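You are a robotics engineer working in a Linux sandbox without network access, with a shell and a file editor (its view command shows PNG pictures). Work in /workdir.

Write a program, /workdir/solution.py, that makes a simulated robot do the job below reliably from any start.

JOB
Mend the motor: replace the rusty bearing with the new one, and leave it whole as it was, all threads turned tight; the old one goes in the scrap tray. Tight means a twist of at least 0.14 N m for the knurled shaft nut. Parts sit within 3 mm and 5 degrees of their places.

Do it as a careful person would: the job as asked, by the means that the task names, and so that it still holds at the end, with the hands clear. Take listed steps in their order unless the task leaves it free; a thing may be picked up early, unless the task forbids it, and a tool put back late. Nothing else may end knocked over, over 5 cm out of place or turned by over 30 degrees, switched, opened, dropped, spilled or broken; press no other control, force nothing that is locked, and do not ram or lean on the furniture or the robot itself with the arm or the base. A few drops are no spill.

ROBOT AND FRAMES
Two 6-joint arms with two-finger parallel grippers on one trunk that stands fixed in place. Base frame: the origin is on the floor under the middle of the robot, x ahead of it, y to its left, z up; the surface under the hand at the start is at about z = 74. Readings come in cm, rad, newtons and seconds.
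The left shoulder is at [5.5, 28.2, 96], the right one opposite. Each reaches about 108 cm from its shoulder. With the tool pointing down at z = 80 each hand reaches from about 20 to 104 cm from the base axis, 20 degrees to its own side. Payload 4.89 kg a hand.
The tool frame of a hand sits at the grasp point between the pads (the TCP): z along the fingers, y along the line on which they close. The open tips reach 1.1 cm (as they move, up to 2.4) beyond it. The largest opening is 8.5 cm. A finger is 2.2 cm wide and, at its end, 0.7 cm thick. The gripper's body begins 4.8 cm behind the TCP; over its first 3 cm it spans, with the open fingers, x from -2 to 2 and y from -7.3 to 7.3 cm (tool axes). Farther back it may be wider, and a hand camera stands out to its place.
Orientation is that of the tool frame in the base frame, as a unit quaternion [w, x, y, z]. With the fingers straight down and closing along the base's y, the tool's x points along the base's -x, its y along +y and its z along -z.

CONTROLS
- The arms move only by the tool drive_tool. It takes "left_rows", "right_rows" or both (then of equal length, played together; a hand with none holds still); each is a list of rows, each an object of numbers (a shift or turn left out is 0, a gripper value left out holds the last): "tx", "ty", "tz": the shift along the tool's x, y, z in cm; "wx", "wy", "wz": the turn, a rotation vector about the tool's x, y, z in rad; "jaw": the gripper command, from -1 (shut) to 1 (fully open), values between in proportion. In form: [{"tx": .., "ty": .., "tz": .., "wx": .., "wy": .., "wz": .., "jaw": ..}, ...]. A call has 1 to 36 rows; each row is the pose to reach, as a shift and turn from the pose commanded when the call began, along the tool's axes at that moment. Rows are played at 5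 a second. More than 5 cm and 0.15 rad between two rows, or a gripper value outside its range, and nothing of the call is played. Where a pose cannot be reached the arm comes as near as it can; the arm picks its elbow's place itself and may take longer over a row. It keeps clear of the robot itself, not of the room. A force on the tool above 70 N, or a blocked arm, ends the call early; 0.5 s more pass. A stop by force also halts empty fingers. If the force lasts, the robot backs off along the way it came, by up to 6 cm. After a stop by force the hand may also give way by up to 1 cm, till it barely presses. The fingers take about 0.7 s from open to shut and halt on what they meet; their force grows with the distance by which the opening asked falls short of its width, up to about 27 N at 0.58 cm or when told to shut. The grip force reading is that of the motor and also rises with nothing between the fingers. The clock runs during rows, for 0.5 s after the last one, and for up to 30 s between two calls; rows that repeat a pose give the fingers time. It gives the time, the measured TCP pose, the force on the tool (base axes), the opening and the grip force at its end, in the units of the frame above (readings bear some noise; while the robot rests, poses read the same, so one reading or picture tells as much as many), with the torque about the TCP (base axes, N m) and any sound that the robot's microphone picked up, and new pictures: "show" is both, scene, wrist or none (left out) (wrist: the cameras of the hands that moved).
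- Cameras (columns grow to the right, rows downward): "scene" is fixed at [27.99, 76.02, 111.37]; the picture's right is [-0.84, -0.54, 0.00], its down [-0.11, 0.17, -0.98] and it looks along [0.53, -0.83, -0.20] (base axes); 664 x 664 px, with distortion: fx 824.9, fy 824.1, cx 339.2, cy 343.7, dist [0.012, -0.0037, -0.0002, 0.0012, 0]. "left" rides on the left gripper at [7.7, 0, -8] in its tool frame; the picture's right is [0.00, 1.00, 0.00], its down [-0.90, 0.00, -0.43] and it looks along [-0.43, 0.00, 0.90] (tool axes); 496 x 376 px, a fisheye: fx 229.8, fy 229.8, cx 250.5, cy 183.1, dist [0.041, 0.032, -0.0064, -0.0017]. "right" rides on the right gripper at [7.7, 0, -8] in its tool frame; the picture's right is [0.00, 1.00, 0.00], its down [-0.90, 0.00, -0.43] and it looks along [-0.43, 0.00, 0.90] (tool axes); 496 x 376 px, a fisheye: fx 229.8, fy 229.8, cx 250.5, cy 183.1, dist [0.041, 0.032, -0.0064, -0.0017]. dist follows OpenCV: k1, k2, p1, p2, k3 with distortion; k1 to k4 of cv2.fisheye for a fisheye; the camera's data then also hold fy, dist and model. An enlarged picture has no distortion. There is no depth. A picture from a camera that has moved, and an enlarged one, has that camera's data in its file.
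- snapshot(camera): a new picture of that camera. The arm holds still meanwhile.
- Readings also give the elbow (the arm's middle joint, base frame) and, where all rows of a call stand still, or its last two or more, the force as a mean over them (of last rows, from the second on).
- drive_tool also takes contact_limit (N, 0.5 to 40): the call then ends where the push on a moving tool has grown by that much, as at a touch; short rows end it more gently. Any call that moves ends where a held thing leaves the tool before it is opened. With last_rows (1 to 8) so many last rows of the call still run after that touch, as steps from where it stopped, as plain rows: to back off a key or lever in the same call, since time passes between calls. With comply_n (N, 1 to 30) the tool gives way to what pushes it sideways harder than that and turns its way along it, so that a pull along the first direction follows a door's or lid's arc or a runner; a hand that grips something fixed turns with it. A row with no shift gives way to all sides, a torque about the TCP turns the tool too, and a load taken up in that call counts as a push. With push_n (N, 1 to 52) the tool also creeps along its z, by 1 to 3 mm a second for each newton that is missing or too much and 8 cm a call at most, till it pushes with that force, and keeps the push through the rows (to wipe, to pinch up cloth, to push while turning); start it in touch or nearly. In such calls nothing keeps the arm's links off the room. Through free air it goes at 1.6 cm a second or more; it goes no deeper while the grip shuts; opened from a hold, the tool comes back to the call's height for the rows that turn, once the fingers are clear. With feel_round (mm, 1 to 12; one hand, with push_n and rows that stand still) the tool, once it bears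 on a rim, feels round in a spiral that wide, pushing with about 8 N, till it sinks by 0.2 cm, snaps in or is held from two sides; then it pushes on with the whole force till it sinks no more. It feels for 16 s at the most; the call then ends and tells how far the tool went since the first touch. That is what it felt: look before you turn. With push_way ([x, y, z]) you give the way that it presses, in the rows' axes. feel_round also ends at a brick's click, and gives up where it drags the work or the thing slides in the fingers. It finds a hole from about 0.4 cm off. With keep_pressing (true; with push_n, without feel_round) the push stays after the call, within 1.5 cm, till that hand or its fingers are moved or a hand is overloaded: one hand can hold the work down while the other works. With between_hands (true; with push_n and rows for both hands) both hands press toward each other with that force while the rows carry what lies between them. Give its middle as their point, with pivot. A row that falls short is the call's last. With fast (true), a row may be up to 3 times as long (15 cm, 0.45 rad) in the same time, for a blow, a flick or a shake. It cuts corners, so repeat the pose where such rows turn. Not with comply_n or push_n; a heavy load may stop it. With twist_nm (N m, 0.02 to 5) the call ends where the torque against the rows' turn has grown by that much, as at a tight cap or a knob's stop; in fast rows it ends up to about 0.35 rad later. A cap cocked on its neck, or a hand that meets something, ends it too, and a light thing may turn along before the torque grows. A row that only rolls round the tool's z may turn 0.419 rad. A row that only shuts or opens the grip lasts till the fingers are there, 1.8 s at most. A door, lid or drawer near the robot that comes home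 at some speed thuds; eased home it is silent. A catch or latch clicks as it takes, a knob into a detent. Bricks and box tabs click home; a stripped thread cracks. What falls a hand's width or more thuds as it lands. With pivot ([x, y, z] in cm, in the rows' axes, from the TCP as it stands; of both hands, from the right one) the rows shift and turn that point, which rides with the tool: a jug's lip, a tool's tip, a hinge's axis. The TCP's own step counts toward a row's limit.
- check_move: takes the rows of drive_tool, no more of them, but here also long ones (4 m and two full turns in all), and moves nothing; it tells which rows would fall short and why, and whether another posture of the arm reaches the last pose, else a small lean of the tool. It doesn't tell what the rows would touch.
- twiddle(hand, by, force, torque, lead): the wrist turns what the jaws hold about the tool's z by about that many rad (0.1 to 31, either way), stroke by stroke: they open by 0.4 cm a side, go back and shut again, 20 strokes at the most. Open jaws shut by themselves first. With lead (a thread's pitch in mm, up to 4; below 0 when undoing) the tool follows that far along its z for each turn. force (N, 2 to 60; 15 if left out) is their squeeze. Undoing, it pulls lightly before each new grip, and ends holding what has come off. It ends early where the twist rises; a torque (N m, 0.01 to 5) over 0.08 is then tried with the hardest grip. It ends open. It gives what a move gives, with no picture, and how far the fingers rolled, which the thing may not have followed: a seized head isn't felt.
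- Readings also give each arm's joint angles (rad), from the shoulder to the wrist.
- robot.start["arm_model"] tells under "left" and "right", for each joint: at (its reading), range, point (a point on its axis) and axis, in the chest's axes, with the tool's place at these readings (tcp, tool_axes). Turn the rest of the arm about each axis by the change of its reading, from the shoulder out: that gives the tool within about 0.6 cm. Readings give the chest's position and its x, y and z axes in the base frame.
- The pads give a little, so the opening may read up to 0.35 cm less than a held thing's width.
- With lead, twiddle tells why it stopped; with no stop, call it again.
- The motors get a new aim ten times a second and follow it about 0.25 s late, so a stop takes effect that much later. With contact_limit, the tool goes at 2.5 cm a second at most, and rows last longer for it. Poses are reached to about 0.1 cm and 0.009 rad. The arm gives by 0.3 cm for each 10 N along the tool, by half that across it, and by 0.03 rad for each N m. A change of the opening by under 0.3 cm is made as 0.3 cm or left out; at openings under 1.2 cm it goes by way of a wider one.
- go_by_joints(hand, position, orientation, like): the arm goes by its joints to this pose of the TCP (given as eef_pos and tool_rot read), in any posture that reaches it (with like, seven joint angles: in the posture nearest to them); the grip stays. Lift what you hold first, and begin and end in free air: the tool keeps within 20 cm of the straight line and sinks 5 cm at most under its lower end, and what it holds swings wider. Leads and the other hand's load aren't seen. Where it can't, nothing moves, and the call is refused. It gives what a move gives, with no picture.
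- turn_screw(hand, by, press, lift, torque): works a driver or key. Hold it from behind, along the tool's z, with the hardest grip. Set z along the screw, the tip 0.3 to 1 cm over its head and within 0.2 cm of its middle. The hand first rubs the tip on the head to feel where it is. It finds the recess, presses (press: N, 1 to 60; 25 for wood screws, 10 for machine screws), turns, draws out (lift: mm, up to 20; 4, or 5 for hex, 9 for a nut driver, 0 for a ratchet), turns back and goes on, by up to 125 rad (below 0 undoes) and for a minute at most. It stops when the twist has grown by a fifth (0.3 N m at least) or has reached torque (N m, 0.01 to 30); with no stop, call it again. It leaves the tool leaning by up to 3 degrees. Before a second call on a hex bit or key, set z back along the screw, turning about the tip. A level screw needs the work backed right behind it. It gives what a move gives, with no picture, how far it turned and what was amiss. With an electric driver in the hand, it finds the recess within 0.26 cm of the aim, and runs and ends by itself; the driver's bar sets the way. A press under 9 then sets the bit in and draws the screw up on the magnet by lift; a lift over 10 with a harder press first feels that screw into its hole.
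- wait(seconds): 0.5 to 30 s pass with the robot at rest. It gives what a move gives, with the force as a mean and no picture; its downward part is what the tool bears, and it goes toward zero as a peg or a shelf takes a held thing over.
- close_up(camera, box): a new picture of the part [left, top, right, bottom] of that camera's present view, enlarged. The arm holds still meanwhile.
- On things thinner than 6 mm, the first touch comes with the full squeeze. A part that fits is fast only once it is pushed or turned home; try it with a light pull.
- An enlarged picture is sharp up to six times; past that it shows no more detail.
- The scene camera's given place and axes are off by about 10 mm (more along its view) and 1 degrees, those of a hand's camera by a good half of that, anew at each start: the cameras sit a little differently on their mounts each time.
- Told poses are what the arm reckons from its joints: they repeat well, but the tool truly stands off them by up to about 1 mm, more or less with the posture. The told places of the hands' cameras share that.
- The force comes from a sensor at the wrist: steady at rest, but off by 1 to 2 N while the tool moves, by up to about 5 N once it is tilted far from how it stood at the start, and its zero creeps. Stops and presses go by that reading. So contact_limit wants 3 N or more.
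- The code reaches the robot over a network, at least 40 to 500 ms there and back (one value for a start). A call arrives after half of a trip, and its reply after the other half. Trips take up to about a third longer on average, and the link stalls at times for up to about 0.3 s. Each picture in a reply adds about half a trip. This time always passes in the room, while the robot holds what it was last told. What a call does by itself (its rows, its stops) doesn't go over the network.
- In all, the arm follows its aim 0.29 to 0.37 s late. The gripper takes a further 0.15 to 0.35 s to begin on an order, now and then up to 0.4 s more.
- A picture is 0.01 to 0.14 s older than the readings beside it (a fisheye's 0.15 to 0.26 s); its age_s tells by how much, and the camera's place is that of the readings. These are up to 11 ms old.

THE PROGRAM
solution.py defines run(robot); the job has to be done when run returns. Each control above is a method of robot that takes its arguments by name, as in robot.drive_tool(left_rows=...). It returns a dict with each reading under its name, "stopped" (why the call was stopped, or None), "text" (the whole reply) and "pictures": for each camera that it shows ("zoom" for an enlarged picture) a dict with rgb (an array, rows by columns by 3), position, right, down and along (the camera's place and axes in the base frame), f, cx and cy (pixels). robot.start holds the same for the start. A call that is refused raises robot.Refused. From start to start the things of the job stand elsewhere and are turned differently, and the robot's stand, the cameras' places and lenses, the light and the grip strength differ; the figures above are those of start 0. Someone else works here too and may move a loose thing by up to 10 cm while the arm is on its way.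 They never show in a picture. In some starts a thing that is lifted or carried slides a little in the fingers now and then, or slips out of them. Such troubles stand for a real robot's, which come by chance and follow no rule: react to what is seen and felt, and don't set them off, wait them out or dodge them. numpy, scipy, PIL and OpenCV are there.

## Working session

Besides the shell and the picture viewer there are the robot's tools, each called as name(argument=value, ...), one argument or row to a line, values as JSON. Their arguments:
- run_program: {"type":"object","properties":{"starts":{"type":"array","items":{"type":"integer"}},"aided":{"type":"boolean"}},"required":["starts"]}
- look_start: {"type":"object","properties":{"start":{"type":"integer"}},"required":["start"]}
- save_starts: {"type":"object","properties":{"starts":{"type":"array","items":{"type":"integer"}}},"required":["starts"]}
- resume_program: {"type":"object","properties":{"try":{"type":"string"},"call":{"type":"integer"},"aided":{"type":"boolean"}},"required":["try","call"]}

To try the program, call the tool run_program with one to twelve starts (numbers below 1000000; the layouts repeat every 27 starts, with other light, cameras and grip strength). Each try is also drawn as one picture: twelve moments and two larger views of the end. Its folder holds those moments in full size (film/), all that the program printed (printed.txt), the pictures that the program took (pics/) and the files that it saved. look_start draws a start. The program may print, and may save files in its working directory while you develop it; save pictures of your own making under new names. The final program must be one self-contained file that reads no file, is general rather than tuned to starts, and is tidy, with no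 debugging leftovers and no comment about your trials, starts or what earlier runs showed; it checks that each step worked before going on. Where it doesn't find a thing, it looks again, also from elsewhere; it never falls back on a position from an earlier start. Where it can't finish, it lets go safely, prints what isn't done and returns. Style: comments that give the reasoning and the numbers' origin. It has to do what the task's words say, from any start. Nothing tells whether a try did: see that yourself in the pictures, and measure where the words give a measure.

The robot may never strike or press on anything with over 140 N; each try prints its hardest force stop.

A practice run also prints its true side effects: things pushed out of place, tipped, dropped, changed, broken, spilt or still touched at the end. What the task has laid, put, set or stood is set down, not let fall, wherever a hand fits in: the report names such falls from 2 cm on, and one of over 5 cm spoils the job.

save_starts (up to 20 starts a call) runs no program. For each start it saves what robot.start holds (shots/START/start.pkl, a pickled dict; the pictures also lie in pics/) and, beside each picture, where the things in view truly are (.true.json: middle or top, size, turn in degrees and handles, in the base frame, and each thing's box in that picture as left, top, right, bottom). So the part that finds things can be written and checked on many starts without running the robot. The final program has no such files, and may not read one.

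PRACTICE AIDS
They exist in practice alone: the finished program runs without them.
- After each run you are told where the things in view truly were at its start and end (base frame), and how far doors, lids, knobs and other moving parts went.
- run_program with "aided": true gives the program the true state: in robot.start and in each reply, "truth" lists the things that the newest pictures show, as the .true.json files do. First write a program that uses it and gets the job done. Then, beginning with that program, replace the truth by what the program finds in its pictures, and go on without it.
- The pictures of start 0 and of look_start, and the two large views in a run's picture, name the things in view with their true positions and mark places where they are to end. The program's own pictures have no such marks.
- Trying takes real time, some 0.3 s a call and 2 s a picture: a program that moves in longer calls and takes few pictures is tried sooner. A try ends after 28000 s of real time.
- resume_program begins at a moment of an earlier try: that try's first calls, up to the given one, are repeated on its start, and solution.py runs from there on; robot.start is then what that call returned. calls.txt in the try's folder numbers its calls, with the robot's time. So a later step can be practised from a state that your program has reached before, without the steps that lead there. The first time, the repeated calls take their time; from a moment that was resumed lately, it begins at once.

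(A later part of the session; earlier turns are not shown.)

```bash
        fisheye = picture['dist'] if picture.get('model') == 'fisheye' else None
        return View(picture['rgb'], pose, f, (picture['cx'], picture['cy']), fisheye,
                    self.bench_tone, self.pose, self.opening)

    def snapshot(self):
        reply = self.robot.snapshot(camera=self.side)
        self.read(reply)
        picture = reply['pictures'][self.side]
        if self.bench_tone is None:
            self.bench_tone = bench_tone(picture['rgb'])
        return self.view_of(picture, camera_pose(picture) * self.fix)

    def close_up(self, point, half):
        """An enlarged picture of +-half cm round a point; 42 pixels is the most that sharpens."""
        whole = self.view_of(self.lens, self.camera(self.pose))
        size = np.array(whole.rgb.shape[1::-1])
        pixels = int(np.clip(whole.f[0] * np.arctan(half * whole.scale(point) / whole.f[0]), 42, size.min() / 2 - 1))
        u, v = np.clip(whole.project(point), pixels, size - pixels).astype(int).tolist()
        reply = self.robot.close_up(camera=self.side, box=[u - pixels, v - pixels, u + pixels, v + pixels])
        self.read(reply)
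        picture = reply['pictures']['zoom']
        return self.view_of(picture, camera_pose(picture) * self.fix)
EOF
cat > 50_scene.py <<'EOF'


# --------------------------------------------------------------------------------------
# What is known of the bench and of the things on it
# --------------------------------------------------------------------------------------

SHAFT_TOP = 11.4  # heights over the bench
THREAD_TOP = 9.8  # the nut's underside when it rests on the start of the thread
TRAY_FLOOR = 0.4
CELL = 0.5  # of the maps
MAP_ORIGIN, MAP_SHAPE = np.array([25.0, -80.0]), (220, 360)  # all that the arms reach ahead


def biggest(mask):
    """The largest connected patch of a mask."""
    count, labels, stats, _ = cv2.connectedComponentsWithStats(mask.astype(np.uint8))
    return labels == 1 + np.argmax(stats[1:, cv2.CC_STAT_AREA]) if count > 1 else mask


def square_of(mask, side):
    """Pose of the largest patch, if it is a square of about this side."""
    cells = np.argwhere(biggest(cv2.morphologyEx(mask.astype(np.uint8), cv2.MORPH_OPEN, np.ones((2, 2)))))
    if len(cells) * CELL ** 2 < 0.3 * side ** 2:
        return None
    middle, sides, angle = cv2.minAreaRect(cells.astype(np.float32))
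    if not all(0.85 * side < (length + 1) * CELL < 1.3 * side for length in sides):
        return None
    return Pose(np.r_[MAP_ORIGIN + CELL * (np.array(middle) - 0.5), 0], turn(Z * np.radians(angle)))


def depth_of(mask):
    """Distance of each cell from the edge of the mask."""
    return cv2.distanceTransform(mask.astype(np.uint8), cv2.DIST_L2, 5) * CELL


def look_up(layer, points):
    index = np.round((np.asarray(points)[..., :2] - MAP_ORIGIN) / CELL).astype(int)
    index = np.clip(index, 0, np.array(MAP_SHAPE) - 1)
    return layer[index[..., 0], index[..., 1]]


class Scene:
    def __init__(self):
        self.top = 74.0  # the bench's height as the task gives it, until it has been felt
        self.cells = np.dstack([MAP_ORIGIN + CELL * np.moveaxis(np.indices(MAP_SHAPE), 0, -1), np.zeros(MAP_SHAPE)])
        self.teal, self.pale, self.free = np.zeros((3, *MAP_SHAPE), bool)  # ever, ever, when last seen
        self.inland = np.zeros(MAP_SHAPE)  # distance from the bench's edge
        self.motor = self.tray = self.leaflet = None  # poses at z = 0, under the thing's middle
        self.where = {}  # poses of the parts that are not in a hand

    def on_axis(self, height):
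        return at_height(self.motor.p, self.top + height)

    def on_shaft(self, part, pose):
        return apart(part.middle(pose), self.motor.p) < 0.5 and pose.lean < 0.25 and pose.p[2] > self.top + 3

    def on_bench(self, pose):
        """Upright, and on the bench itself."""
        return pose.lean < 0.14 and abs(pose.p[2] - self.top) < 0.4

    def in_tray(self, point):
        return np.abs(self.tray.local(point)[:2]).max() < 5.2 and point[2] < self.top + 2.5

    # Solids

    def ground(self, clutter=0.0):
        """What things lie on: the bench (raised by the clutter), the motor's 9 x 9 plate, the tray's floor."""
        slabs = [(Pose([80, 0, 0]), 200, clutter), (self.motor, 4.5, 0.8), (self.tray, 6.5, TRAY_FLOOR)]
        return [Solid(pose.shifted(Z * (self.top - 20)), half, half, 20 + height)
                for pose, half, height in slabs if pose is not None]

    def things(self, without=None):
        """All else that is known to stand about."""
        solids = [solid for part, pose in self.where.items() if part is not without for solid in part.solids(pose)]
        if self.motor is not None:
            # Post, flange, stator and shaft, as (radius, from, to); and the plate's four bolts.
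            for radius, low, high in ((1.3, 0.8, 3.3), (2.7, 3.3, 3.9), (2.3, 3.9, 5.9), (0.41, 5.9, SHAFT_TOP)):
                solids.append(Solid(Pose(self.on_axis((low + high) / 2)), radius, (high - low) / 2))
            solids += [Solid(Pose(self.motor(np.array([x, y, self.top + 1]))), 0.5, 0.25)
                       for x in (-3.4, 3.4) for y in (-3.4, 3.4)]
        if self.tray is not None:  # 13 x 13 x 2.8
            solids += [Solid(self.tray * Pose(level(a) * 6.35 + Z * (self.top + 1.4), turn(Z * a)), 0.3, 6.5, 1.4)
                       for a in np.arange(4) * np.pi / 2]
        if self.leaflet is not None:  # a tent 42 wide and 28 high whose front leans back 15 degrees or more
            front = self.leaflet * Pose(Z * self.top, turn(Y * np.radians(15)))
            solids.append(Solid(front * Pose([6, 0, 15]), 6, 23, 15))
        return solids

    def hazards(self):
        """For travel: a loose thing up to 3 cm high may lie anywhere, and the shaft counts as stout."""
        stout = [] if self.motor is None else [Solid(Pose(self.on_axis(0)), 3, SHAFT_TOP)]
        return self.ground(2.4) + self.things() + stout

    # Reading wide pictures

    def plan(self, view, height):
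        """The picture's colour masks, laid on a level plane, and which cells it shows."""
        points = self.cells + Z * (self.top + height)
        steep = unit(points - view.pose.p)[..., 2] < -0.5
        seen = view.shows(points) & view.past_hand(points) & steep
        return colour_masks(sample(view.rgb, view.project(points)), view.bench) & seen, seen

    def learn(self, view):
        """Take in the bench's extent, its free places and the tray from a wide picture."""
        masks, seen = self.plan(view, 0)
        self.free = np.where(seen, cv2.medianBlur(masks[TEAL].astype(np.uint8), 3) > 0, self.free)
        self.teal |= self.free
        self.pale |= masks[GREY]
        if self.teal.any():
            outline = cv2.convexHull(np.argwhere(biggest(self.teal))[:, ::-1].astype(np.int32))
            self.inland = depth_of(cv2.fillConvexPoly(np.zeros(MAP_SHAPE, np.uint8), outline, 1))
        self.tray = square_of(self.plan(view, 1.4)[0][RED] & (self.inland > 0), 13) or self.tray

    def find_plate(self, view):
        """The motor's plate; pictures of it on the leaflet have no bench beside them."""
        masks, _ = self.plan(view, 0.8)
        beside_bench = depth_of(~masks[TEAL]) < 5
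        return square_of(masks[ORANGE] & beside_bench & (self.inland > 0), 9)

    def find_leaflet(self):
        """Its foot is a line 42 long behind the motor, with bench before it and paper after it."""
        best, self.leaflet = 12, None  # at least 12 cm of it must show
        back, along = np.meshgrid(np.arange(4, 20, CELL), np.arange(-45.0, 46), indexing='ij')
        for angle in np.arange(-0.5, 0.5, 0.02):
            points = Pose(self.motor.p, turn(Z * angle))(np.dstack([back, along, 0 * back]))
            before, after = (look_up(self.teal, points + level(angle) * way) * 1.0 for way in (-0.6, 0.6))
            score = before * (1 - after) * look_up(self.pale, points + level(angle) * 0.6) - 0.5 * after
            score = cv2.blur(score, (41, 1), borderType=cv2.BORDER_CONSTANT) * 41
            index = np.unravel_index(score.argmax(), score.shape)
            if score[index] > best:
                best, self.leaflet = score[index], Pose(points[index], turn(Z * angle))

    def suspects(self, part, view):
        """Places in a wide picture where a patch has the part's colour and size, likeliest first."""
        height = 0.4 + 0.6 * part.radius
        mask = self.plan(view, height)[0][part.colour].astype(np.float32)
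        u, v = CELL * (np.indices((45, 45)) - 22)
        strength = np.zeros(MAP_SHAPE, np.float32)
        for angle in np.arange(18) * np.pi / 18 if part is PROPELLER else [0]:
            along, aside = u * np.cos(angle) + v * np.sin(angle), v * np.cos(angle) - u * np.sin(angle)
            off = np.hypot(np.maximum(np.abs(along) - (part.span - part.radius), 0), aside) / part.radius
            core, rim = off < 0.85, (off > 1.4) & (off < 2.0)
            strength = np.maximum(strength, cv2.filter2D(mask, -1, core / core.sum() - rim / rim.sum()))
        peaks = (strength == cv2.dilate(strength, np.ones((7, 7)))) & (strength > 0.07) & (self.inland > 0)
        points = self.cells[peaks][np.argsort(-strength[peaks])] + Z * (self.top + height)
        # Patches that a known thing accounts for come last: the part may still lie on top of it.
        explained = hidden(points, view.pose.p, self.things(part)) | (gap(points, self.things(part)) < 0.3)
        found = []
        for point in np.vstack([points[~explained][:8], points[explained][:2]]):
            if all(apart(point, other) > 2 for other in found):
                found.append(point)
        return found
EOF
cat > 60_handling.py <<'EOF'


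# --------------------------------------------------------------------------------------
# Moving about, finding parts, picking them up and putting them down
# --------------------------------------------------------------------------------------

YAWS = np.arange(-10, 11) * 0.25  # the wrist rolls a good 2.5 rad either way
TILT_LIMITS = -0.45, 1.1  # beyond these the camera or the hand's back comes too near the bench
TILTS = np.r_[-0.45:1:0.15, 1.1]
RIGHTS_ITSELF = 0.35  # every part falls onto its base from this lean; the least stable does from 0.68


class Handler:
    def __init__(self, robot):
        self.robot, self.scene = robot, Scene()
        self.left, self.right = Arm(robot, 'left'), Arm(robot, 'right')
        self.arm = self.left  # the one at work; the other keeps out of the way
        self.last_seen = {}

    # Travel

    def safe(self, pose, opening=None):
        """The pose, raised as far as it takes to be 1 cm clear of everything."""
        arm, rises = self.arm, np.arange(0, 32, 0.5)
        room = arm.clearance(pose, opening or arm.opening, self.scene.hazards(), rises[:, None] * Z, arm.load_hull())
        blocked = np.flatnonzero(room < 1)
        return pose.shifted(Z * (rises[blocked[-1]] + 0.5 if len(blocked) else 0))

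    def feasible(self, pose, opening=None):
        """The safe pose nearest to this one that the arm reaches, or None."""
        inward = unit(at_height(self.arm.base - pose.p, 0))
        tries = (self.safe(pose.shifted(inward * step), opening) for step in range(0, 40, 2))
        return next((each for each in tries if self.arm.reaches(each)), None)

    def travel(self, goal):
        """Go up, across and down.  A load stays as low as is safe, where a slip does least harm."""
        arm = self.arm
        start, angles = arm.pose, np.array([angles_of(arm.pose.R), angles_of(goal.R)])
        n = int(max(apart(start.p, goal.p) / 2.2, np.abs(angles[1] - angles[0]).sum() / 0.12)) + 1
        path = []
        for s in np.linspace(0, 1, n + 1):
            point = start.p + s * (goal.p - start.p)
            if arm.load is not None:
                point[2] = min(start.p[2], goal.p[2])
            path.append(self.safe(Pose(point, attitude(*(angles[0] + s * (angles[1] - angles[0]))))))
        heights = [max(pose.p[2] for pose in path[max(i - 1, 0):i + 2]) for i in range(n + 1)]
        path = [Pose(at_height(pose.p, z), pose.R) for pose, z in zip(path, heights)]
        if n == 1:
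            path[0] = self.safe(start)
        above = self.safe(goal)
        arrived = arm.follow(path[:-1] + (path[-1:] if n > 1 else []) + [above])
        if arrived and above.p[2] > goal.p[2]:
            arrived = arm.follow([goal], contact_limit=6)
        if not arrived or np.linalg.norm(arm.pose.p - goal.p) > 1:
            raise Mishap(f'the {arm.side} hand was held up on its way')

    def withdraw(self):
        """Take the working hand up and back to its own side."""
        rest = Pose(at_height(self.arm.base + X * 44, self.scene.top + 30), DOWN)
        if apart(self.arm.pose.p, rest.p) > 2:
            self.travel(rest)

    def use(self, arm):
        if arm is not self.arm:
            self.withdraw()
            self.arm = arm

    def arm_for(self, point):
        """The left arm wherever it can both pick and lift, else the right."""
        for arm in (self.left, self.right):
            if all(arm.reaches(Pose(point + Z * rise, DOWN)) for rise in (2, 13)):
                return arm
        return None

    # Looking

    def overview(self, point, height, yaw=0.0):
        """A wide picture from about this far over a place; None if it shows no bench."""
        pose = self.feasible(Pose(at_height(point, self.scene.top + height), attitude(yaw)), OPEN)
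        if pose is None:
            return None
        self.travel(pose)
        if self.arm.load is None:
            self.arm.grip(OPEN)
        view = self.arm.snapshot()
        if view.bench is None:
            return None
        self.scene.learn(view)
        return view

    def calibrate(self, part, pose):
        """Find how the camera truly sits, on a part of known height; its pose, or None.

        Turning the hand round the part tells the camera's place from the part's.  Near and far
        views tell a turn of the camera from a shift, and views from the side show its roll.
        """
        arm, blockers, middle, shots = self.arm, self.scene.things(part), part.middle(pose), []
        for x, y, rise, yaw in ((-5, 8, 13, 0), (-5, -8, 13, 0), (-1, 0, 7, 1.45), (-1, 0, 7, -1.45), (-1, 0, 7, 0)):
            goal = self.feasible(Pose(middle + turn(Z * yaw) @ [x, y, rise], attitude(yaw)))
            if goal is None:
                continue
            self.travel(goal)
            view = arm.close_up(middle, part.span + 3.5)
            found, score = fit(part, view, [pose], disc(3, 0.13), blockers, leeway(1.0, 0.02, 0.02))
            if score > GOOD_FIT:
                shots.append((view.pose * arm.fix.inverse(), view.pose.local(part.middle(found))))

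        def misfit(unknowns):
            # The arm stands off by up to 0.1, a picture's depth is 6 times as unsure, and the
            # task puts the camera's error at about 0.5 cm and 0.01 rad.
            fix, target = Pose(unknowns[:3], turn(unknowns[3:6])), at_height(unknowns[6:], middle[2])
            errors = [((told * fix).local(target) - seen, unit(seen)) for told, seen in shots]
            errors = [(error - 0.83 * ray * (error @ ray)) / 0.05 for error, ray in errors]
            return np.concatenate(errors + [unknowns[:3] / 0.5, unknowns[3:6] / 0.01])

        if len(shots) < 4:
            return None
        solution = least_squares(misfit, np.r_[np.zeros(6), middle[:2]])
        if np.abs(solution.fun).max() > 5:  # the part did not stay where it was
            return None
        arm.fix, arm.calibrated = Pose(solution.x[:3], turn(solution.x[3:6])), True
        return part.placed(at_height(solution.x[6:], middle[2]), pose.R)

    def look_at(self, part, pose, wish, avoid=None):
        """A close-up from over the part, with the yaw near to the wish and well away from 'avoid'."""
        arm, scene, middle, options = self.arm, self.scene, part.middle(pose), []
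        blockers, back = scene.things(part), 0 if pose.lean < 0.25 else 2.5
        for yaw in np.r_[wish, YAWS[::2]]:
            for rise in (0, 5):
                over = middle + Z * (part.height / 2 + (9 if part is PROPELLER else 6) + rise) - level(yaw) * back
                tool = self.safe(Pose(over, attitude(yaw)))
                if arm.reaches(tool) and (avoid is None or abs(wrap(yaw - avoid)) > 0.9):
                    eye = arm.camera(tool).p
                    covered = hidden(part.outline(pose, eye, 16)[0], eye, blockers).mean()
                    options.append((covered + 0.15 * abs(yaw - wish) + 0.015 * tool.p[2], tool))
        if not options:
            raise Mishap(f'the {arm.side} hand cannot get over the {part.name}')
        self.travel(min(options, key=lambda option: option[0])[1])
        arm.grip(max(arm.asked, 2 * part.radius + 1.4))
        return arm.close_up(middle, part.span + part.height / 2 + 2)

    def fit_on_shaft(self, part, view, R):
        """The part, if the view shows it threaded on the shaft at any height."""
        scene = self.scene
        guesses = [Pose(scene.on_axis(part.seat), R @ spin) for spin in spins(part)]
        rises = np.arange(-0.2, SHAFT_TOP + 0.4 - part.seat, 0.07)[:, None] * Z
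        pose, score = fit(part, view, guesses, rises, scene.things(part), leeway((0.02, 0.02, 0.3), 0.01, 0.1), 3)
        return pose if score > GOOD_FIT else None

    def fit_lying(self, part, view, point, radius, known=None):
        """The part, in whatever way it lies, if the view shows it near this point."""
        scene, ray, best = self.scene, unit(view.pose.p - point), (None, GOOD_FIT)
        blockers, shifts = scene.things(part), disc(radius, 0.14 * np.sqrt(part.span))

        def resting(R, height):
            return part.placed(point + ray * (scene.top + height + part.sag(R) - point[2]) / ray[2], R)

        # First as it was, then any way on the ground, then caught higher up on another thing.
        rounds = [[resting(R, 0.3) for R in attitudes(part)]]
        if known is not None:
            rounds.insert(0, [part.placed(point, known @ spin) for spin in spins(part)])
        for height in (2.5, 5, 7.5, 10):
            if gap(part.middle(resting(np.eye(3), height)), blockers) < part.span + 0.5:
                rounds.append([resting(R, height) for R in attitudes(part)])
        for guesses in rounds:
            pose, score = fit(part, view, guesses, shifts, blockers, leeway(0.4, 0.2, 0.2), 8)
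            if score > best[1] and part.middle(pose)[2] - part.sag(pose.R) > scene.top - 0.7:
                best = part.righted(pose), score
            if best[1] > GOOD_FIT + 0.12:
                break
        return best[0]

    def inspect(self, part, pose):
        """Measure a part from close by; None if it is not where it was thought to be."""
        scene = self.scene
        if scene.on_shaft(part, pose):
            self.use(self.left)
            R = turn(Z * heading(pose.R[:, 0]))
            return self.fit_on_shaft(part, self.look_at(part, pose, self.yaw_for(part, pose)), R)
        arm = self.arm_for(part.middle(pose))
        if arm is None:
            return None
        self.use(arm)
        if not arm.calibrated:
            self.overview(pose.p, 16)
            pose = self.calibrate(part, pose)
            if pose is None:
                return None
        views = [self.look_at(part, pose, self.yaw_for(part, pose))]
        pose = self.fit_lying(part, views[0], part.middle(pose), 2, pose.R)
        if pose is None:
            return None
        blockers, play = scene.things(part), leeway(0.3, 0.1, 0.1)
        if scene.on_bench(pose):
            # The bench's height is better known than the depth that one picture gives.
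            ray = unit(views[0].pose.p - part.middle(pose))
            pose = pose.shifted(ray * (scene.top - pose.p[2]) / ray[2])
            return Pose(pose.p, turn(Z * heading(pose.R[:, 0])))
        # Anything else gets a second view, which settles its height and which end is its top.
        views.append(self.look_at(part, pose, self.yaw_for(part, pose), avoid=arm.yaw))
        cuts = [view.aimed(part.middle(pose), part.span + 2.5, 40 / np.sqrt(part.span)) for view in views]
        guesses = [pose, self.fit_lying(part, views[1], part.middle(pose), 1.5, pose.R)]
        guesses = [part.placed(part.middle(guess), guess.R * way)
                   for guess in guesses if guess is not None for way in ([1, 1, 1], [1, -1, -1])]
        guesses = [refine(part, guess, cuts, blockers, play) for guess in guesses]
        scores = [np.mean([quality(part, guess, cut, blockers) for cut in cuts]) for guess in guesses]
        return part.righted(guesses[np.argmax(scores)]) if max(scores) > 0.75 * GOOD_FIT else None

    def spot(self, part, view):
        """Poses of whatever passes for the part in a wide picture and in a close-up from the same place."""
        for point in self.scene.suspects(part, view):
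            pose = self.fit_lying(part, self.arm.close_up(point, part.span + 4), point, 2.5)
            if pose is not None:
                return pose
        return None

    def search(self, part):
        """Look for a part from several sides, first round where it was last, then over the whole bench."""
        scene, motor = self.scene, self.scene.motor.p
        last = self.last_seen.get(part, motor)
        lookouts = [(last - X * 3, 19, 0), (last, 19, -1.5), (last, 19, 1.5), (motor + [-8, -25, 0], 26, 0),
                    (motor + [-5, 28, 0], 26, 0), (motor + [4, 12, 0], 17, -1.8), (motor + [4, -12, 0], 17, 1.8)]
        for point, height, yaw in lookouts:
            self.use(self.left)
            view = self.overview(point, height, yaw)
            if view is None:
                continue
            pose = self.spot(part, view)
            if pose is None and apart(point, motor) < 15:
                pose = self.fit_on_shaft(part, self.arm.close_up(scene.on_axis(part.seat + 2), part.span + 3), np.eye(3))
            if pose is not None:
                scene.where[part] = pose
                pose = self.inspect(part, pose)
                del scene.where[part]
            if pose is not None:
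                return pose
        raise Stuck(f'the {part.name} is nowhere to be seen within reach')

    def locate(self, part):
        """Where the part is right now."""
        where = self.scene.where
        pose = self.inspect(part, where[part]) if part in where else None
        if pose is None:
            if part in where:
                self.last_seen[part] = where.pop(part).p
            print(f'Looking for the {part.name}.')
            pose = self.search(part)
        where[part] = pose
        return pose

    # Picking up

    @staticmethod
    def yaw_for(part, pose):
        """The likely yaw of the grip: along the blades, or with the camera at a fallen part's top."""
        if part is PROPELLER:
            return wrap(heading(pose.R[:, 0]) + 0.4, np.pi) - 0.4
        if np.sin(pose.lean) < 0.25:
            return 0.0
        yaw = heading(-pose.axis)
        return yaw if abs(yaw) < YAWS[-1] else wrap(yaw, np.pi)

    @staticmethod
    def grasps(part, pose):
        """Ways to take a part, as (cost, tool pose, width between the fingers)."""
        on_side, width = abs(pose.axis[2]) < 0.3, 2 * part.radius
        if part is PROPELLER:
            lines = [(heading(pose.R[:, 0]), part.height if on_side else width, 0)]
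        elif np.sin(pose.lean) < 0.2:
            lines = [(yaw, width, 0) for yaw in np.arange(12) * np.pi / 12]
        else:  # across the bore, or else by the faces, which only serves to move it
            lines = [(heading(pose.axis), width, 0)]
            lines += [(heading(pose.axis) + np.pi / 2, part.height, 6)] * (on_side and part is not CAP)
        usual = finger_reach(width) - part.hold + part.height / 2  # of the tips past the middle
        depths = (usual, usual - 0.2) if pose.lean < 0.2 else (1.0, 0.55, 0.3)
        for line, width, penalty in lines:
            for yaw in (yaw for yaw in wrap(line + np.array([0, np.pi])) if abs(yaw) < YAWS[-1] + 0.2):
                for tilt in TILTS:
                    # The tilt that would stand the part upright, and the lean that would be left.
                    R = attitude(yaw, tilt)
                    needed = np.arctan2(pose.axis @ R[:, 0], -pose.axis @ R[:, 2])
                    needed = wrap(needed - 0.3, np.pi) + 0.3 if part.reversible else needed
                    left = abs(needed - np.clip(needed, *TILT_LIMITS))
                    cost = penalty + 4 * max(left - RIGHTS_ITSELF, 0) + abs(tilt) + 1.5 * min(abs(needed), 1.5)
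                    for aside in (0, 0.4, -0.4, 0.8, -0.8):
                        for rank, depth in enumerate(depths):
                            tcp = part.middle(pose) + R @ [aside, 0, depth - finger_reach(width)]
                            yield cost + 0.15 * abs(yaw + 0.1) + abs(aside) + 0.3 * rank, Pose(tcp, R), width

    def plan_grasp(self, part, pose):
        """The cheapest grasp that has room, with wide margins if possible: tool pose, width, opening."""
        arm, ground, things = self.arm, self.scene.ground(), self.scene.things(part)
        options = sorted(self.grasps(part, pose), key=lambda option: option[0])
        blades = part.solids(pose)[1:]
        for spare, margin, dearest in ((1.4, 0.5, 0.6), (0.8, 0.2, 2), (1.2, 0.3, 20), (0.6, 0.05, 20)):
            for cost, tool, width in options:
                if cost > options[0][0] + dearest:
                    break
                way_in = [-tool.axis * back + Z * up for back, up in ((0, 0), (1.5, 0), (3, 0), (4.5, 0), (4.5, 3), (4.5, 7))]
                if (arm.clearance(tool, width, ground)[0] > 0.04 and arm.reaches(tool)
                        and arm.clearance(tool, width + spare, things + blades, way_in).min() > min(margin, spare / 2)
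                        and arm.clearance(tool, width, things)[0] > margin
                        and arm.reaches(self.safe(tool.shifted(way_in[3])))):
                    return tool, width, width + spare
        raise Mishap(f'there is no room to grip the {part.name}')

    def close_on(self, part, width):
        """Grip the part that is between the fingers."""
        arm = self.arm
        # 1.1 short of its width gives the full squeeze, and after a slip the fingers stay off the shaft.
        arm.grip(max(width - 1.1, 0))
        if not 0.9 * width - 0.35 < arm.opening < width + 0.35:  # facets and soft pads read less
            arm.release()
            raise Mishap(f'the fingers did not close on the {part.name}')
        held = arm.pose.inverse() * self.scene.where.pop(part)
        arm.load, arm.held = part, held.shifted(-Y * part.middle(held)[1])  # the fingers centre it

    def pick(self, part):
        """Pick up a part that has just been located."""
        arm = self.arm
        tool, width, opening = self.plan_grasp(part, self.scene.where[part])
        before = tool.shifted(-tool.axis * 4.5)
        arm.grip(opening)
        self.travel(before)
        arm.follow([tool], contact_limit=5)
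        if np.linalg.norm(arm.pose.p - tool.p) > 0.35:
            arm.follow([before])
            raise Mishap(f'the fingers met something on their way to the {part.name}')
        self.close_on(part, width)
        if tool.axis[2] > -0.99:  # a slanted grip comes out the way it went in
            arm.follow([before], contact_limit=15)

    def check_load(self):
        """Measure how the part sits in the fingers, as it may have slid or swung; gives the view."""
        arm, part = self.arm, self.arm.load
        view = arm.close_up((arm.pose * arm.held)(Z * part.height / 3), part.span + part.height / 2 + 1.5)
        middle, R = part.middle(arm.pose * arm.held), arm.pose.R
        shifts = (disc(part.height / 2 + 1.4, 0.1) @ turn(X * np.pi / 2).T + Z * 0.5) @ R.T
        play = leeway((0.3, 0.1, 0.3), (0.03, 0.1), 0.1, R)
        for swings in ([0], np.arange(-12, 13) * 0.25):
            guesses = [part.placed(middle, R @ turn(Y * swing) @ arm.held.R @ spin)
                       for swing in swings for spin in spins(part) if spin[0, 0] > 0.85]
            pose, score = fit(part, view, guesses, shifts, self.scene.things(), play)
            if score > GOOD_FIT:
                arm.held = arm.pose.inverse() * pose
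                return view
        arm.drive([{}])  # raises if the fingers have closed on nothing meanwhile
        return None

    # Putting down

    def bench_spots(self, part):
        """Free places on the bench and their costs: near the motor, and far from the edges."""
        scene = self.scene
        spots = scene.on_axis(0) + disc(45, 1.5)
        distance, inland = np.linalg.norm(spots - scene.on_axis(0), axis=1), look_up(scene.inland, spots)
        good = (distance > 9 + part.radius) & (inland > 5) & (look_up(depth_of(scene.free), spots) > part.radius + 2)
        good &= gap(spots + Z, scene.things()) > part.radius + 3
        return spots[good], (distance + 1.2 * np.maximum(15 - inland, 0))[good]

    def plan_rest(self, spots, costs, taker=None):
        """A tool pose that sets the load on one of the spots, as upright as can be; or None."""
        arm, part, scene = self.arm, self.arm.load, self.scene
        hull, tips = arm.held(part.hull()), hand_balls(arm.opening)[0][hand_balls(arm.opening)[1] == 0]
        things, ground, room = scene.things(), scene.ground(), depth_of(scene.free)
        if taker is not None:
            good = [taker.reaches(Pose(spot + unit(spot - taker.base) * 2 + Z * 14, DOWN)) for spot in spots]
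            spots, costs = spots[good], costs[good]
        options = []
        for tilt, roll in [(tilt, 0) for tilt in TILTS] + [(0, 0.6), (0, -0.6)]:
            lean = part.righted(Pose(np.zeros(3), attitude(0, tilt, roll) @ arm.held.R)).lean
            cost = 80 * max(lean - RIGHTS_ITSELF, 0) + 25 * lean + 8 * abs(tilt) + 20 * abs(roll)
            for yaw in np.r_[arm.yaw, YAWS]:
                R = attitude(yaw, tilt, roll)
                offset = at_height(-R @ part.middle(arm.held), -(np.vstack([hull, tips]) @ R[2]).min())
                options.append((cost + 4 * abs(yaw - arm.yaw), Pose(offset, R)))
        pairs = np.add.outer([cost for cost, _ in options], costs)
        ups, hopeless = np.arange(0, 12, 2)[:, None] * Z, set()
        for i, k in zip(*np.unravel_index(np.argsort(pairs, axis=None), pairs.shape)):
            tool = options[i][1].shifted(spots[k])
            if i in hopeless or not arm.reaches(tool) or not arm.reaches(tool.shifted(Z * 13)):
                continue
            if arm.clearance(tool, arm.opening, ground[:1])[0] < -0.01:
                hopeless.add(i)
            elif ((part is not PROPELLER or look_up(room, tool(hull)).min() > 1.5)
                  and gap(tool(hull) + ups[:, None], things).min() > (2.5 if part is PROPELLER else 1.5)
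                  and arm.clearance(tool, arm.opening + 1.4, things, ups).min() > 0.9):
                return tool
        return None

    def set_down(self, rest, height, colour):
        """Take the load to a planned rest on ground of this height and colour; false if it is not fit."""
        arm, part, scene = self.arm, self.arm.load, self.scene
        planned = arm.held
        self.travel(self.safe(rest))
        view = self.check_load()
        spot = at_height(part.middle(rest * planned), scene.top + height)
        if view is not None:
            points = spot + disc(part.radius + 0.8, 0.4)
            points = points[view.visible(points, part.solids(arm.pose * arm.held)) & view.past_hand(points)]
            if len(points) > 10:
                masks = colour_masks(sample(view.rgb, view.project(points)[None]), view.bench)
                if masks[colour].mean() < 0.75:
                    scene.free &= np.linalg.norm(scene.cells - at_height(spot, 0), axis=-1) > part.radius + 1
                    return False
            if planned.axis @ arm.held.axis < np.cos(RIGHTS_ITSELF):
                return False

        def clearance():
            points = np.vstack([arm.held(part.hull()), hand_balls(arm.opening)[0]])
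            return arm.pose(points)[:, 2].min() - spot[2]

        arm.lower(clearance())
        if clearance() > 0.6 and self.check_load() is not None and clearance() > 0.6:
            scene.free &= np.linalg.norm(scene.cells - at_height(spot, 0), axis=-1) > part.radius + 1
            return False
        pose = part.righted(arm.pose * arm.held)
        R = turn(Z * heading(pose.R[:, 0])) if pose.lean < 0.7 else pose.R
        arm.release()
        scene.where[part] = part.placed(at_height(part.middle(pose), spot[2] + part.sag(R)), R)
        return True

    def park(self, taker=None):
        """Set the load down on a free part of the bench that the taker reaches too."""
        for _ in range(4):
            rest = self.plan_rest(*self.bench_spots(self.arm.load), taker or self.left)
            if rest is None:
                self.overview(self.scene.motor.p + [-6, 10, 0], 20)
            elif self.set_down(rest, 0, TEAL):
                return
        raise Stuck(f'there is no place to set down the {self.arm.load.name}')

    def recover(self):
        """After a mishap: note where a lost part went, or set down one that is still held."""
        arm, part, scene = self.arm, self.arm.load, self.scene
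        if part is None:
            return
        arm.read(self.robot.wait(seconds=1))  # for the fingers to close, or a fallen part to come to rest
        if not arm.empty:
            self.park()
            return
        arm.load = None
        arm.grip(2 * part.radius + 1.4)
        self.last_seen[part] = arm.pose.p
        if apart(arm.pose.p, scene.motor.p) < 1:  # most likely it slid down the shaft
            scene.where[part] = Pose(scene.on_axis(part.seat), turn(Z * heading((arm.pose * arm.held).R[:, 0])))
EOF
cat > 70_job.py <<'EOF'


# --------------------------------------------------------------------------------------
# The job
# --------------------------------------------------------------------------------------

PITCH = 0.125  # of the shaft's thread
STROKE = np.radians(225)  # a multiple of 45 degrees, so each new grip meets the same kind of facet
LEAD = PITCH * STROKE / (2 * np.pi)
TIGHT = 0.28  # N m: twice what is asked, since the sensor is off by up to 0.04; it meets a hard stop here
SEATED = 0.25  # a part's height is measured to about 0.1; the task allows 0.3
TRUE_TURN = np.radians(2.5)  # half of what the task allows


class Repair(Handler):
    def __init__(self, robot):
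        super().__init__(robot)
        self.home = {}  # the turn of bell and propeller as found
        self.tight = self.scrapped = False
        self.cap_pushes, self.snapped = 0, False

    def persist(self, step, *parts):
        """Repeat a step, each time from a fresh look, till it reports that it is done."""
        trouble = 'it would not go'
        for _ in range(14):
            try:
                self.recover()
                if step(*parts):
                    return
            except Mishap as mishap:
                trouble = str(mishap)
                print(f'Trying again: {trouble}.')
        raise Stuck(trouble)

    # Getting one's bearings

    def get_bearings(self):
        """Find the motor, feel the bench, calibrate the left camera and note how things stand."""
        scene, left = self.scene, self.left
        self.arm = self.right
        self.use(left)
        for x, y in ((70, 18), (80, 12), (65, -5), (72, 42), (55, 15)):  # spread over what the arm reaches
            view = self.overview((x, y), 32)
            scene.motor = view and scene.find_plate(view)
            if scene.motor is not None:
                break
        else:
            raise Stuck('the motor is nowhere to be seen')
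        motor = scene.motor.p
        self.overview(motor + [-3, 12, 0], 30)
        self.overview(motor + [-3, -14, 0], 30)
        scene.find_leaflet()
        # Till it has been measured, the propeller may point any way.
        scene.where = {CAP: Pose(scene.on_axis(CAP.seat))}
        self.feel_bench()

        self.overview(motor - X * 5, 24)
        cap = Pose(scene.on_axis(CAP.seat))
        cap, score = fit(CAP, left.close_up(cap.p, 6), [cap], disc(4, 0.15), [], leeway((1, 1, 0.1), 0.02, 0))
        if score < GOOD_FIT:
            raise Mishap('the cap does not show on the motor')
        scene.motor = Pose(at_height(cap.p, 0), scene.motor.R)
        cap = scene.where[CAP] = Pose(scene.on_axis(CAP.seat))
        cap = self.calibrate(CAP, cap)
        if cap is None:
            raise Mishap('the views of the cap do not agree')
        scene.motor = Pose(at_height(cap.p, 0), scene.motor.R)

        scene.where = {part: Pose(scene.on_axis(part.seat)) for part in (CAP, NUT)}
        scene.teal[:] = scene.pale[:] = False  # map it anew with the calibrated camera
        self.overview(motor - X * 3, 21)
        for part in (PROPELLER, BELL):
            pose = self.fit_on_shaft(part, left.close_up(scene.on_axis(part.seat), part.span + 3), np.eye(3))
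            if pose is None:
                raise Mishap(f'the {part.name} does not show on the motor')
            self.home[part] = turn(Z * heading(pose.R[:, 0]))
            scene.where[part] = Pose(scene.on_axis(part.seat), self.home[part])
        scene.where[OLD] = Pose(scene.on_axis(OLD.seat))
        # Nothing is taken apart before the new bearing and the tray have been found.
        for offset in ((-5, 20, 0), (-5, -22, 0), (-12, 0, 0), (2, -35, 0), (2, 38, 0)):
            view = self.overview(motor + offset, 26)
            pose = self.spot(NEW, view) if view and NEW not in scene.where else None
            if pose is not None:
                scene.where[NEW] = Pose(at_height(pose.p, scene.top)) if pose.lean < 0.2 else pose
            if offset[1] <= 0 and NEW in scene.where and scene.tray is not None:
                break
        else:
            raise Mishap('the new bearing or the tray is nowhere to be seen')
        scene.find_leaflet()
        return True

    def feel_bench(self):
        """Touch the bench on a free spot; the grips pass only 0.14 cm over it."""
        scene, arm = self.scene, self.arm
        spots, costs = self.bench_spots(BELL)
        costs += 100 * (np.linalg.norm(spots - scene.on_axis(0), axis=1) < PROPELLER.span + 8)
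        spot = next((spot for spot in spots[np.argsort(costs)] if self.arm_for(spot + X * 3) is arm), None)
        if spot is None:
            raise Mishap('no free spot shows on the bench')
        arm.grip(2.5)
        self.travel(Pose(spot + Z * 18, DOWN))
        self.travel(Pose(spot + Z * 7, DOWN))
        heights = []
        for _ in range(6):
            if arm.lower(arm.pose.p[2] - finger_reach(arm.opening) - (heights or [scene.top])[-1]):
                heights.append(arm.pose.p[2] - finger_reach(arm.opening))
                arm.shift(Z * 0.5)
            if len(heights) > 1 and abs(heights[-1] - heights[-2]) < 0.1:
                scene.top = np.mean(heights[-2:])
                arm.shift(Z * 15)
                return
        raise Mishap('the bench could not be felt')

    # At the shaft

    def reach_shaft(self, part, yaw):
        """Bring the open fingers round a part that is on the shaft."""
        arm, scene = self.arm, self.scene
        height = scene.where[part].p[2] - scene.top
        height = part.seat if height < part.seat + SEATED else height
        tool = Pose(scene.on_axis(height + part.hold), attitude(yaw))
        arm.grip(2 * part.radius + 1.4)
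        self.travel(self.safe(tool))
        arm.follow([tool], contact_limit=5)
        if np.linalg.norm(arm.pose.p - tool.p) > 0.35:
            raise Mishap(f'the fingers met something on their way to the {part.name}')
        return tool

    def unscrew(self):
        """Undo the nut stroke by stroke till it follows a light pull; ends holding it."""
        arm = self.arm
        tool = self.reach_shaft(NUT, -STROKE / 2)
        for _ in range(20):
            self.close_on(NUT, 2 * NUT.radius)
            arm.roll(-STROKE, sink=-LEAD)
            tool = tool.shifted(Z * LEAD)
            nearly_off = tool.p[2] - NUT.hold - self.scene.top > THREAD_TOP - 0.5 * LEAD
            if nearly_off and arm.shift(Z * 0.6, step=0.1, contact_limit=6):
                return
            self.regrip(tool)
        raise Mishap('the nut does not come off')

    def regrip(self, tool):
        """Let go of the nut and roll back to the start of a stroke."""
        arm = self.arm
        self.scene.where[NUT] = Pose(tool.p - Z * NUT.hold)
        arm.release()
        arm.roll(arm.yaw - angles_of(tool.R)[0])
        arm.follow([tool])

    def screw_down(self):
        """Run the nut down and tighten it till the wrist feels TIGHT."""
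        arm, scene = self.arm, self.scene
        tool = self.reach_shaft(NUT, STROKE / 2)
        lowest = scene.top + NUT.seat + NUT.hold
        for _ in range(18):
            zero = arm.twist
            self.close_on(NUT, 2 * NUT.radius)
            # Full speed only while the seat is surely more than a stroke away.
            far = tool.p[2] - lowest > 3 * LEAD
            sink = LEAD if tool.p[2] > lowest else 0.0
            if not arm.roll(STROKE, 0.41 if far else 0.12, sink, twist_nm=0.1):
                # Near the seat the twist is read at rest; the last steps add 0.15 N m at most.
                while arm.yaw > -YAWS[-1] and arm.twist - zero < TIGHT:
                    arm.roll(0.03 if arm.twist - zero > 0.13 else 0.1)
            self.tight = arm.twist - zero >= TIGHT
            tool = tool.shifted(-Z * sink)
            if self.tight:
                arm.release()
                scene.where[NUT] = Pose(scene.on_axis(NUT.seat))
                return
            self.regrip(tool)
        raise Mishap('the nut does not come tight')

    def take(self, part):
        """Get a part that has just been located into the hand, from the shaft or from anywhere else."""
        arm, scene = self.arm, self.scene
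        pose = scene.where[part]
        if not scene.on_shaft(part, pose):
            self.pick(part)
            return
        if part is NUT:
            self.unscrew()
        else:
            self.reach_shaft(part, self.yaw_for(part, pose))
            self.close_on(part, 2 * part.radius)
        # Straight up till its underside has passed the tip.  The cap's fit lets go at about 10 N.
        rise = scene.top + SHAFT_TOP + 0.5 - (arm.pose * arm.held).p[2]
        if not arm.shift(Z * rise, contact_limit=35):
            scene.where[part] = arm.pose * arm.held
            arm.release()
            raise Mishap(f'the {part.name} does not come off the shaft')
        if part is NUT:
            arm.roll(arm.yaw)

    def over_shaft(self, height):
        """The tool pose that holds the load upright on the shaft's line, turned as it was found."""
        arm, part = self.arm, self.arm.load
        held = part.righted(Pose(np.zeros(3), DOWN) * arm.held)
        axis = np.cross(held.axis, Z)
        upright = turn(unit(axis) * held.lean)
        yaws = [0.0]
        if part.period:  # the very same turn if the wrist has it, else one that looks the same
            yaw = heading(self.home[part][:, 0]) - heading(upright @ held.R[:, 0])
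            yaws = sorted(wrap(yaw + np.arange(0, 2 * np.pi, part.period)), key=lambda each: abs(each - arm.yaw))
        R = turn(Z * next(yaw for yaw in yaws if abs(yaw) < 2)) @ upright
        return Pose(self.scene.on_axis(height) - R @ held.p, R @ DOWN)

    def press_home(self):
        """Let the load feel its way onto the shaft and down to its seat, and let go."""
        arm, part, scene = self.arm, self.arm.load, self.scene
        seat, force = THREAD_TOP if part is NUT else part.seat, 8
        if part is CAP:  # it snaps on under about 10 N
            force, self.cap_pushes = 20 + 4 * min(self.cap_pushes, 3), self.cap_pushes + 1
        for _ in range(3):  # the bell may stop at the shaft's tip, and once more on the stator
            arm.drive([{}] * 4, push_n=force, feel_round=4, push_way=(-arm.pose.R[2]).tolist())
            self.snapped = part is CAP and any(sound in arm.text.partition('heard')[2] for sound in ('snap', 'click'))
            height = part.middle(arm.pose * arm.held)[2] - part.height / 2 - scene.top
            if height < seat + 0.3:
                break
        bore = 3.0 if part is BELL else 0.0  # how high its bore begins
        if height + bore > SHAFT_TOP - 0.3:
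            raise Mishap(f'the {part.name} did not find the shaft')
        R = turn(Z * heading((arm.pose * arm.held).R[:, 0]))
        arm.release()
        scene.where[part] = Pose(scene.on_axis(seat), R)

    def mount(self):
        """Put the load on the shaft; false if it sits too badly in the fingers for that."""
        arm, part = self.arm, self.arm.load

        def square():
            held = part.righted(Pose(np.zeros(3), DOWN) * arm.held)
            # The fingers must not reach below the part, and must have 0.3 cm of it.
            depth = finger_reach(arm.opening) + held.p[2]
            return held.lean < 0.2 and -0.15 < -depth + 0.0 + 0.1 and -depth < part.height - 0.3

        if not square():
            return False
        self.travel(self.safe(self.over_shaft(SHAFT_TOP)))
        if self.check_load() is None or not square():
            return False
        entry = self.over_shaft(SHAFT_TOP + 0.3 - (3.0 if part is BELL else 0.0))
        arm.follow([Pose(at_height(entry.p, arm.pose.p[2]), entry.R)])
        arm.follow([entry], contact_limit=4)
        self.press_home()
        return True

    def askew(self, part, pose):
        """How far a part on the shaft is turned from how it was found."""
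        return wrap(heading(pose.R[:, 0]) - heading(self.home[part][:, 0]), part.period) if part.period else 0.0

    # The steps; each begins with a look and is repeated till that look shows it done

    def take_off(self, part):
        pose = self.locate(part)
        if self.scene.on_bench(pose) and apart(pose.p, self.scene.motor.p) > part.span + 6:
            return True
        self.take(part)
        self.park()
        return False

    def scrap(self):
        scene = self.scene
        pose = self.locate(OLD)
        if self.scrapped:
            self.overview(scene.tray.p - X * 4, 18)
            if scene.in_tray(OLD.middle(pose)):
                return True
        self.scrapped = False
        self.take(OLD)
        for _ in range(3):
            offsets = disc(3, 1)
            spots, costs = scene.tray.p + Z * (scene.top + TRAY_FLOOR) + offsets, 4 * np.linalg.norm(offsets, axis=1)
            rest = self.plan_rest(spots, costs)
            if rest is None:
                break
            self.scrapped = self.set_down(rest, TRAY_FLOOR, RED)
            if self.scrapped:
                return False
            self.overview(scene.tray.p - X * 4, 18)  # the tray is not where it was
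        self.park(self.right if self.arm is self.left else self.left)  # for the other hand
        return False

    def put_on(self, part):
        scene = self.scene
        pose = self.locate(part)
        if not scene.on_shaft(part, pose):
            self.take(part)
            if self.arm is not self.left or not self.mount():
                self.park()
            return False
        height = pose.p[2] - scene.top
        seated = abs(height - part.seat) < SEATED and abs(self.askew(part, pose)) < TRUE_TURN
        if part is NUT and self.tight and not seated:  # tight too high up: off and on again
            self.tight = False
            self.take(NUT)
            self.park()
        elif part is NUT and not self.tight and height < THREAD_TOP + 0.3:
            self.screw_down()
        elif seated and (part is not CAP or self.snapped or self.cap_pushes > 2):
            return True
        else:
            self.reach_shaft(part, self.yaw_for(part, pose))
            self.close_on(part, 2 * part.radius)
            if part.period:
                self.arm.roll(self.askew(part, pose), 0.1)
            self.press_home()
        return False

    def true_propeller(self):
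        """The propeller spins freely and may have been nudged; turn it back by a blade."""
        arm, scene = self.left, self.scene
        pose = self.locate(PROPELLER)
        askew = self.askew(PROPELLER, pose)
        if abs(askew) < TRUE_TURN:
            return True
        # The blade is widest 5 cm out.  Take the one that stays farther from the leaflet.
        now = wrap(heading(pose.R[:, 0]) - askew / 2 - np.pi + 0.3, np.pi) + np.pi - 0.3 + askew / 2
        yaw = wrap(now - askew / 2, np.pi) + askew / 2
        arc = [Pose(scene.on_axis(PROPELLER.seat + 2.3) + level(now - back) * 5.2, attitude(yaw - back))
               for back in np.linspace(0, askew, 2 + int(abs(askew) / 0.08))]
        arm.grip(4.2)
        self.travel(arc[0])
        arm.grip(2.0)
        arm.follow(arc[1:], contact_limit=15)
        arm.grip(4.2)
        scene.where[PROPELLER] = Pose(pose.p, turn(-Z * askew) @ pose.R)
        return False

    def clear_hands(self):
        """Set down what may still be held, and take the hand away."""
        try:
            self.recover()
        except (Mishap, Stuck):
            arm = self.arm
            if arm.load is not None:  # no good place: straight down till it rests on something
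                part, arm.load = arm.load, None
                arm.follow([Pose(at_height(arm.pose.p, self.scene.top), arm.pose.R)], contact_limit=4)
                arm.grip(2 * part.radius + 1.4)
        self.withdraw()


def run(robot):
    job = Repair(robot)
    steps = [('find the motor, the new bearing and the tray', job.get_bearings)]
    steps += [(f'take off the {part.name}', job.take_off, part) for part in (CAP, NUT, PROPELLER, BELL)]
    steps += [('put the rusty bearing in the tray', job.scrap)]
    steps += [(f'put on the {part.name}', job.put_on, part) for part in (NEW, BELL, PROPELLER, NUT, CAP)]
    steps += [('set the propeller as it was', job.true_propeller)]
    try:
        while steps:
            job.persist(*steps[0][1:])
            print('Done:', steps.pop(0)[0])
    except (Stuck, robot.Refused) as reason:
        print(f'Giving up: {reason}. Not done:', '; '.join(step[0] for step in steps))
    try:
        job.clear_hands()
    except (Mishap, robot.Refused) as reason:
        print(f'The hand is not clear: {reason}.')
EOF
cd ../dev && python - <<'EOF'
s=open('common.py').read()
s=s.replace("[1-3]*.py","[1-7]*.py").replace("pic.get('dist'),bench,bl)","pic.get('dist'),bench,T,w)")
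s=s.replace("    bl=[Solid(T*Pose([0,s*(w/2+0.7),tipz(w)-3]),1.15,0.8,3.05) for s in(-1,1)]\n","")
open('common.py','w').write(s)
EOF
cat > t_scene.py <<'EOF'
from common import *
print([(w,round(finger_reach(w),2),round(tipz(w),2)) for w in (0,2.2,5.5,8.5)])
class R0: pass
r=R0(); r.start=pickle.load(open('../shots/3/start.pkl','rb'))
for side in('left','right'):
    a=Arm(r,side); print(a.base,a.stem,a.aside,a.link,a.length,a.wrist(a.pose),r.start[side+'_joint angles'][-1])
    for z in(76.5,89,105): print(z,max(d for d in np.arange(70,100,.1) if a.reaches(Pose(at_height(a.base+X*d,z),DOWN))))
FIX=pickle.load(open('fix.pkl','rb')); ims=[]
for run in RUNS:
    V=load(run); x=FIX[run]; fix=Pose(x[:3],turn(x[3:])); B=bench_tone(V[1]['pic']['rgb']); sc=Scene()
    v=mk(V[1],fix,B); t0=time.time(); sc.learn(v); sc.motor=sc.find_plate(v); print(run,'motor',sc.motor and sc.motor.p, tpose(V[2],'cap').p,'tray',sc.tray and (sc.tray.p,np.degrees(heading(sc.tray.R[:,0]))),(truth(V[0],'tray') or {}).get('centre'))
    sc.motor=Pose(at_height(tpose(V[2],'cap').p,0))
    for w in V:
        if w['tag'] in('wide_nut','wide_bell'): sc.learn(mk(w,fix,B))
    sc.find_leaflet(); L=[t for w in V for t in w['truth'] if t['name']=='motor leaflet'][0]
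    print('  leaflet',sc.leaflet and (sc.leaflet.p,np.degrees(heading(sc.leaflet.R[:,0]))),L['centre'],L['size'],L['yaw'],'susp',np.round(sc.suspects(NEW,v),1).tolist(),(truth(V[1],'new') or {}).get('centre'),round(time.time()-t0,2))
    im=np.dstack([sc.pale*200,sc.free*120+sc.teal*80,np.minimum(sc.inland*20,255)]).astype(np.uint8); ims.append(im)
mont(ims,3,600)
EOF
python t_scene.py
```

```text
[(0, np.float64(2.42), np.float64(2.42)), (2.2, np.float64(2.42), np.float64(2.42)), (5.5, np.float64(2.01), np.float64(2.01)), (8.5, np.float64(1.1), np.float64(1.1))]
[ 5.99 42.   96.  ] 24.200000000000003 -13.406413 10.026789117160087 81.69843920623569 (array([ 63.71,  31.93, 128.66]), array([ 53.7  ,  31.347, 128.66 ]), array([ 52.921,  44.731, 128.66 ]), np.float64(0.05813083576779337)) -0.058
76.5 91.99999999999875
89 90.29999999999885
105 85.09999999999914
[  5.99 -42.    96.  ] 24.209999999999994 13.364387 10.02237995687651 81.70550383894548 (array([ 46.96,  -6.83, 139.25]), array([ 37.976, -11.273, 139.25 ]), array([ 43.9  , -23.252, 139.25 ]), np.float64(0.4592588949366018)) 0.459
76.5 91.99999999999875
89 90.29999999999885
105 85.09999999999914
012_start0 motor None [75.5 17.5 84.5] tray (array([ 75.75, -13.  ,   0.  ]), np.float64(89.99999999999999)) [75.5, -12.5, 75.4]
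  leaflet (array([82.5, 15.5,  0. ]), np.float64(2.5444437451708134e-14)) [90.4, 17.4, 88.2] [42.0, 15.5, 28.3] -90.0 susp [[80.5, 18.0, 75.2], [73.0, 7.5, 75.2], [76.5, 17.5, 75.2], [76.5, 14.5, 75.2]] [73.2, 7.2, 74.5] 0.2
012_start5 motor None [85.5 22.5 84.5] tray None [85.5, -7.5, 75.4]
  leaflet (array([97.458, 20.26 ,  0.   ]), np.float64(-1.145915590261622)) [105.5, 21.1, 88.2] [42.0, 15.5, 28.3] -89.0 susp [[93.0, 24.0, 75.2], [89.0, 24.0, 75.2], [88.5, 20.5, 75.2]] [90.0, 9.2, 74.5] 0.15
012_start9 motor None [90.5 17.5 84.5] tray None [90.5, -12.5, 75.4]
  leaflet None [108.6, 16.9, 88.2] [42.0, 15.5, 28.3] -85.0 susp [[77.5, 6.5, 75.2], [95.0, 18.0, 75.2], [94.0, 14.5, 75.2]] [77.5, 6.6, 74.5] 0.14
012_start12 motor None [85.5  7.5 84.5] tray None [85.5, -22.5, 75.4]
  leaflet None [102.5, -0.9, 88.2] [42.0, 15.5, 28.3] -87.0 susp [[80.0, 20.0, 75.2], [85.0, 7.0, 75.2]] [80.2, 19.9, 74.5] 0.15
012_start17 motor None [80.5  7.5 84.5] tray (array([ 81.5, -23. ,   0. ]), np.float64(89.99999999999999)) [80.5, -22.5, 75.4]
  leaflet (array([89.97 ,  8.259,  0.   ]), np.float64(4.583662361046615)) [98.0, 8.3, 88.2] [42.0, 15.5, 28.3] -84.0 susp [[87.0, 5.0, 75.2], [66.0, -4.5, 75.2], [83.0, 2.5, 75.2], [80.5, 7.0, 75.2]] [65.7, -4.6, 74.5] 0.14
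012_start26 motor None [75.5  2.5 84.5] tray (array([ 76.25, -27.5 ,   0.  ]), np.float64(89.99999999999999)) [75.5, -27.5, 75.4]
  leaflet (array([81.688,  7.881,  0.   ]), np.float64(3.437746770784968)) [89.4, 8.9, 88.2] [42.0, 15.5, 28.3] -86.0 susp [[80.5, -1.0, 75.2], [63.0, -3.5, 75.2], [75.5, 2.0, 75.2], [76.0, -2.0, 75.2]] [63.0, -3.3, 74.5] 0.21
```

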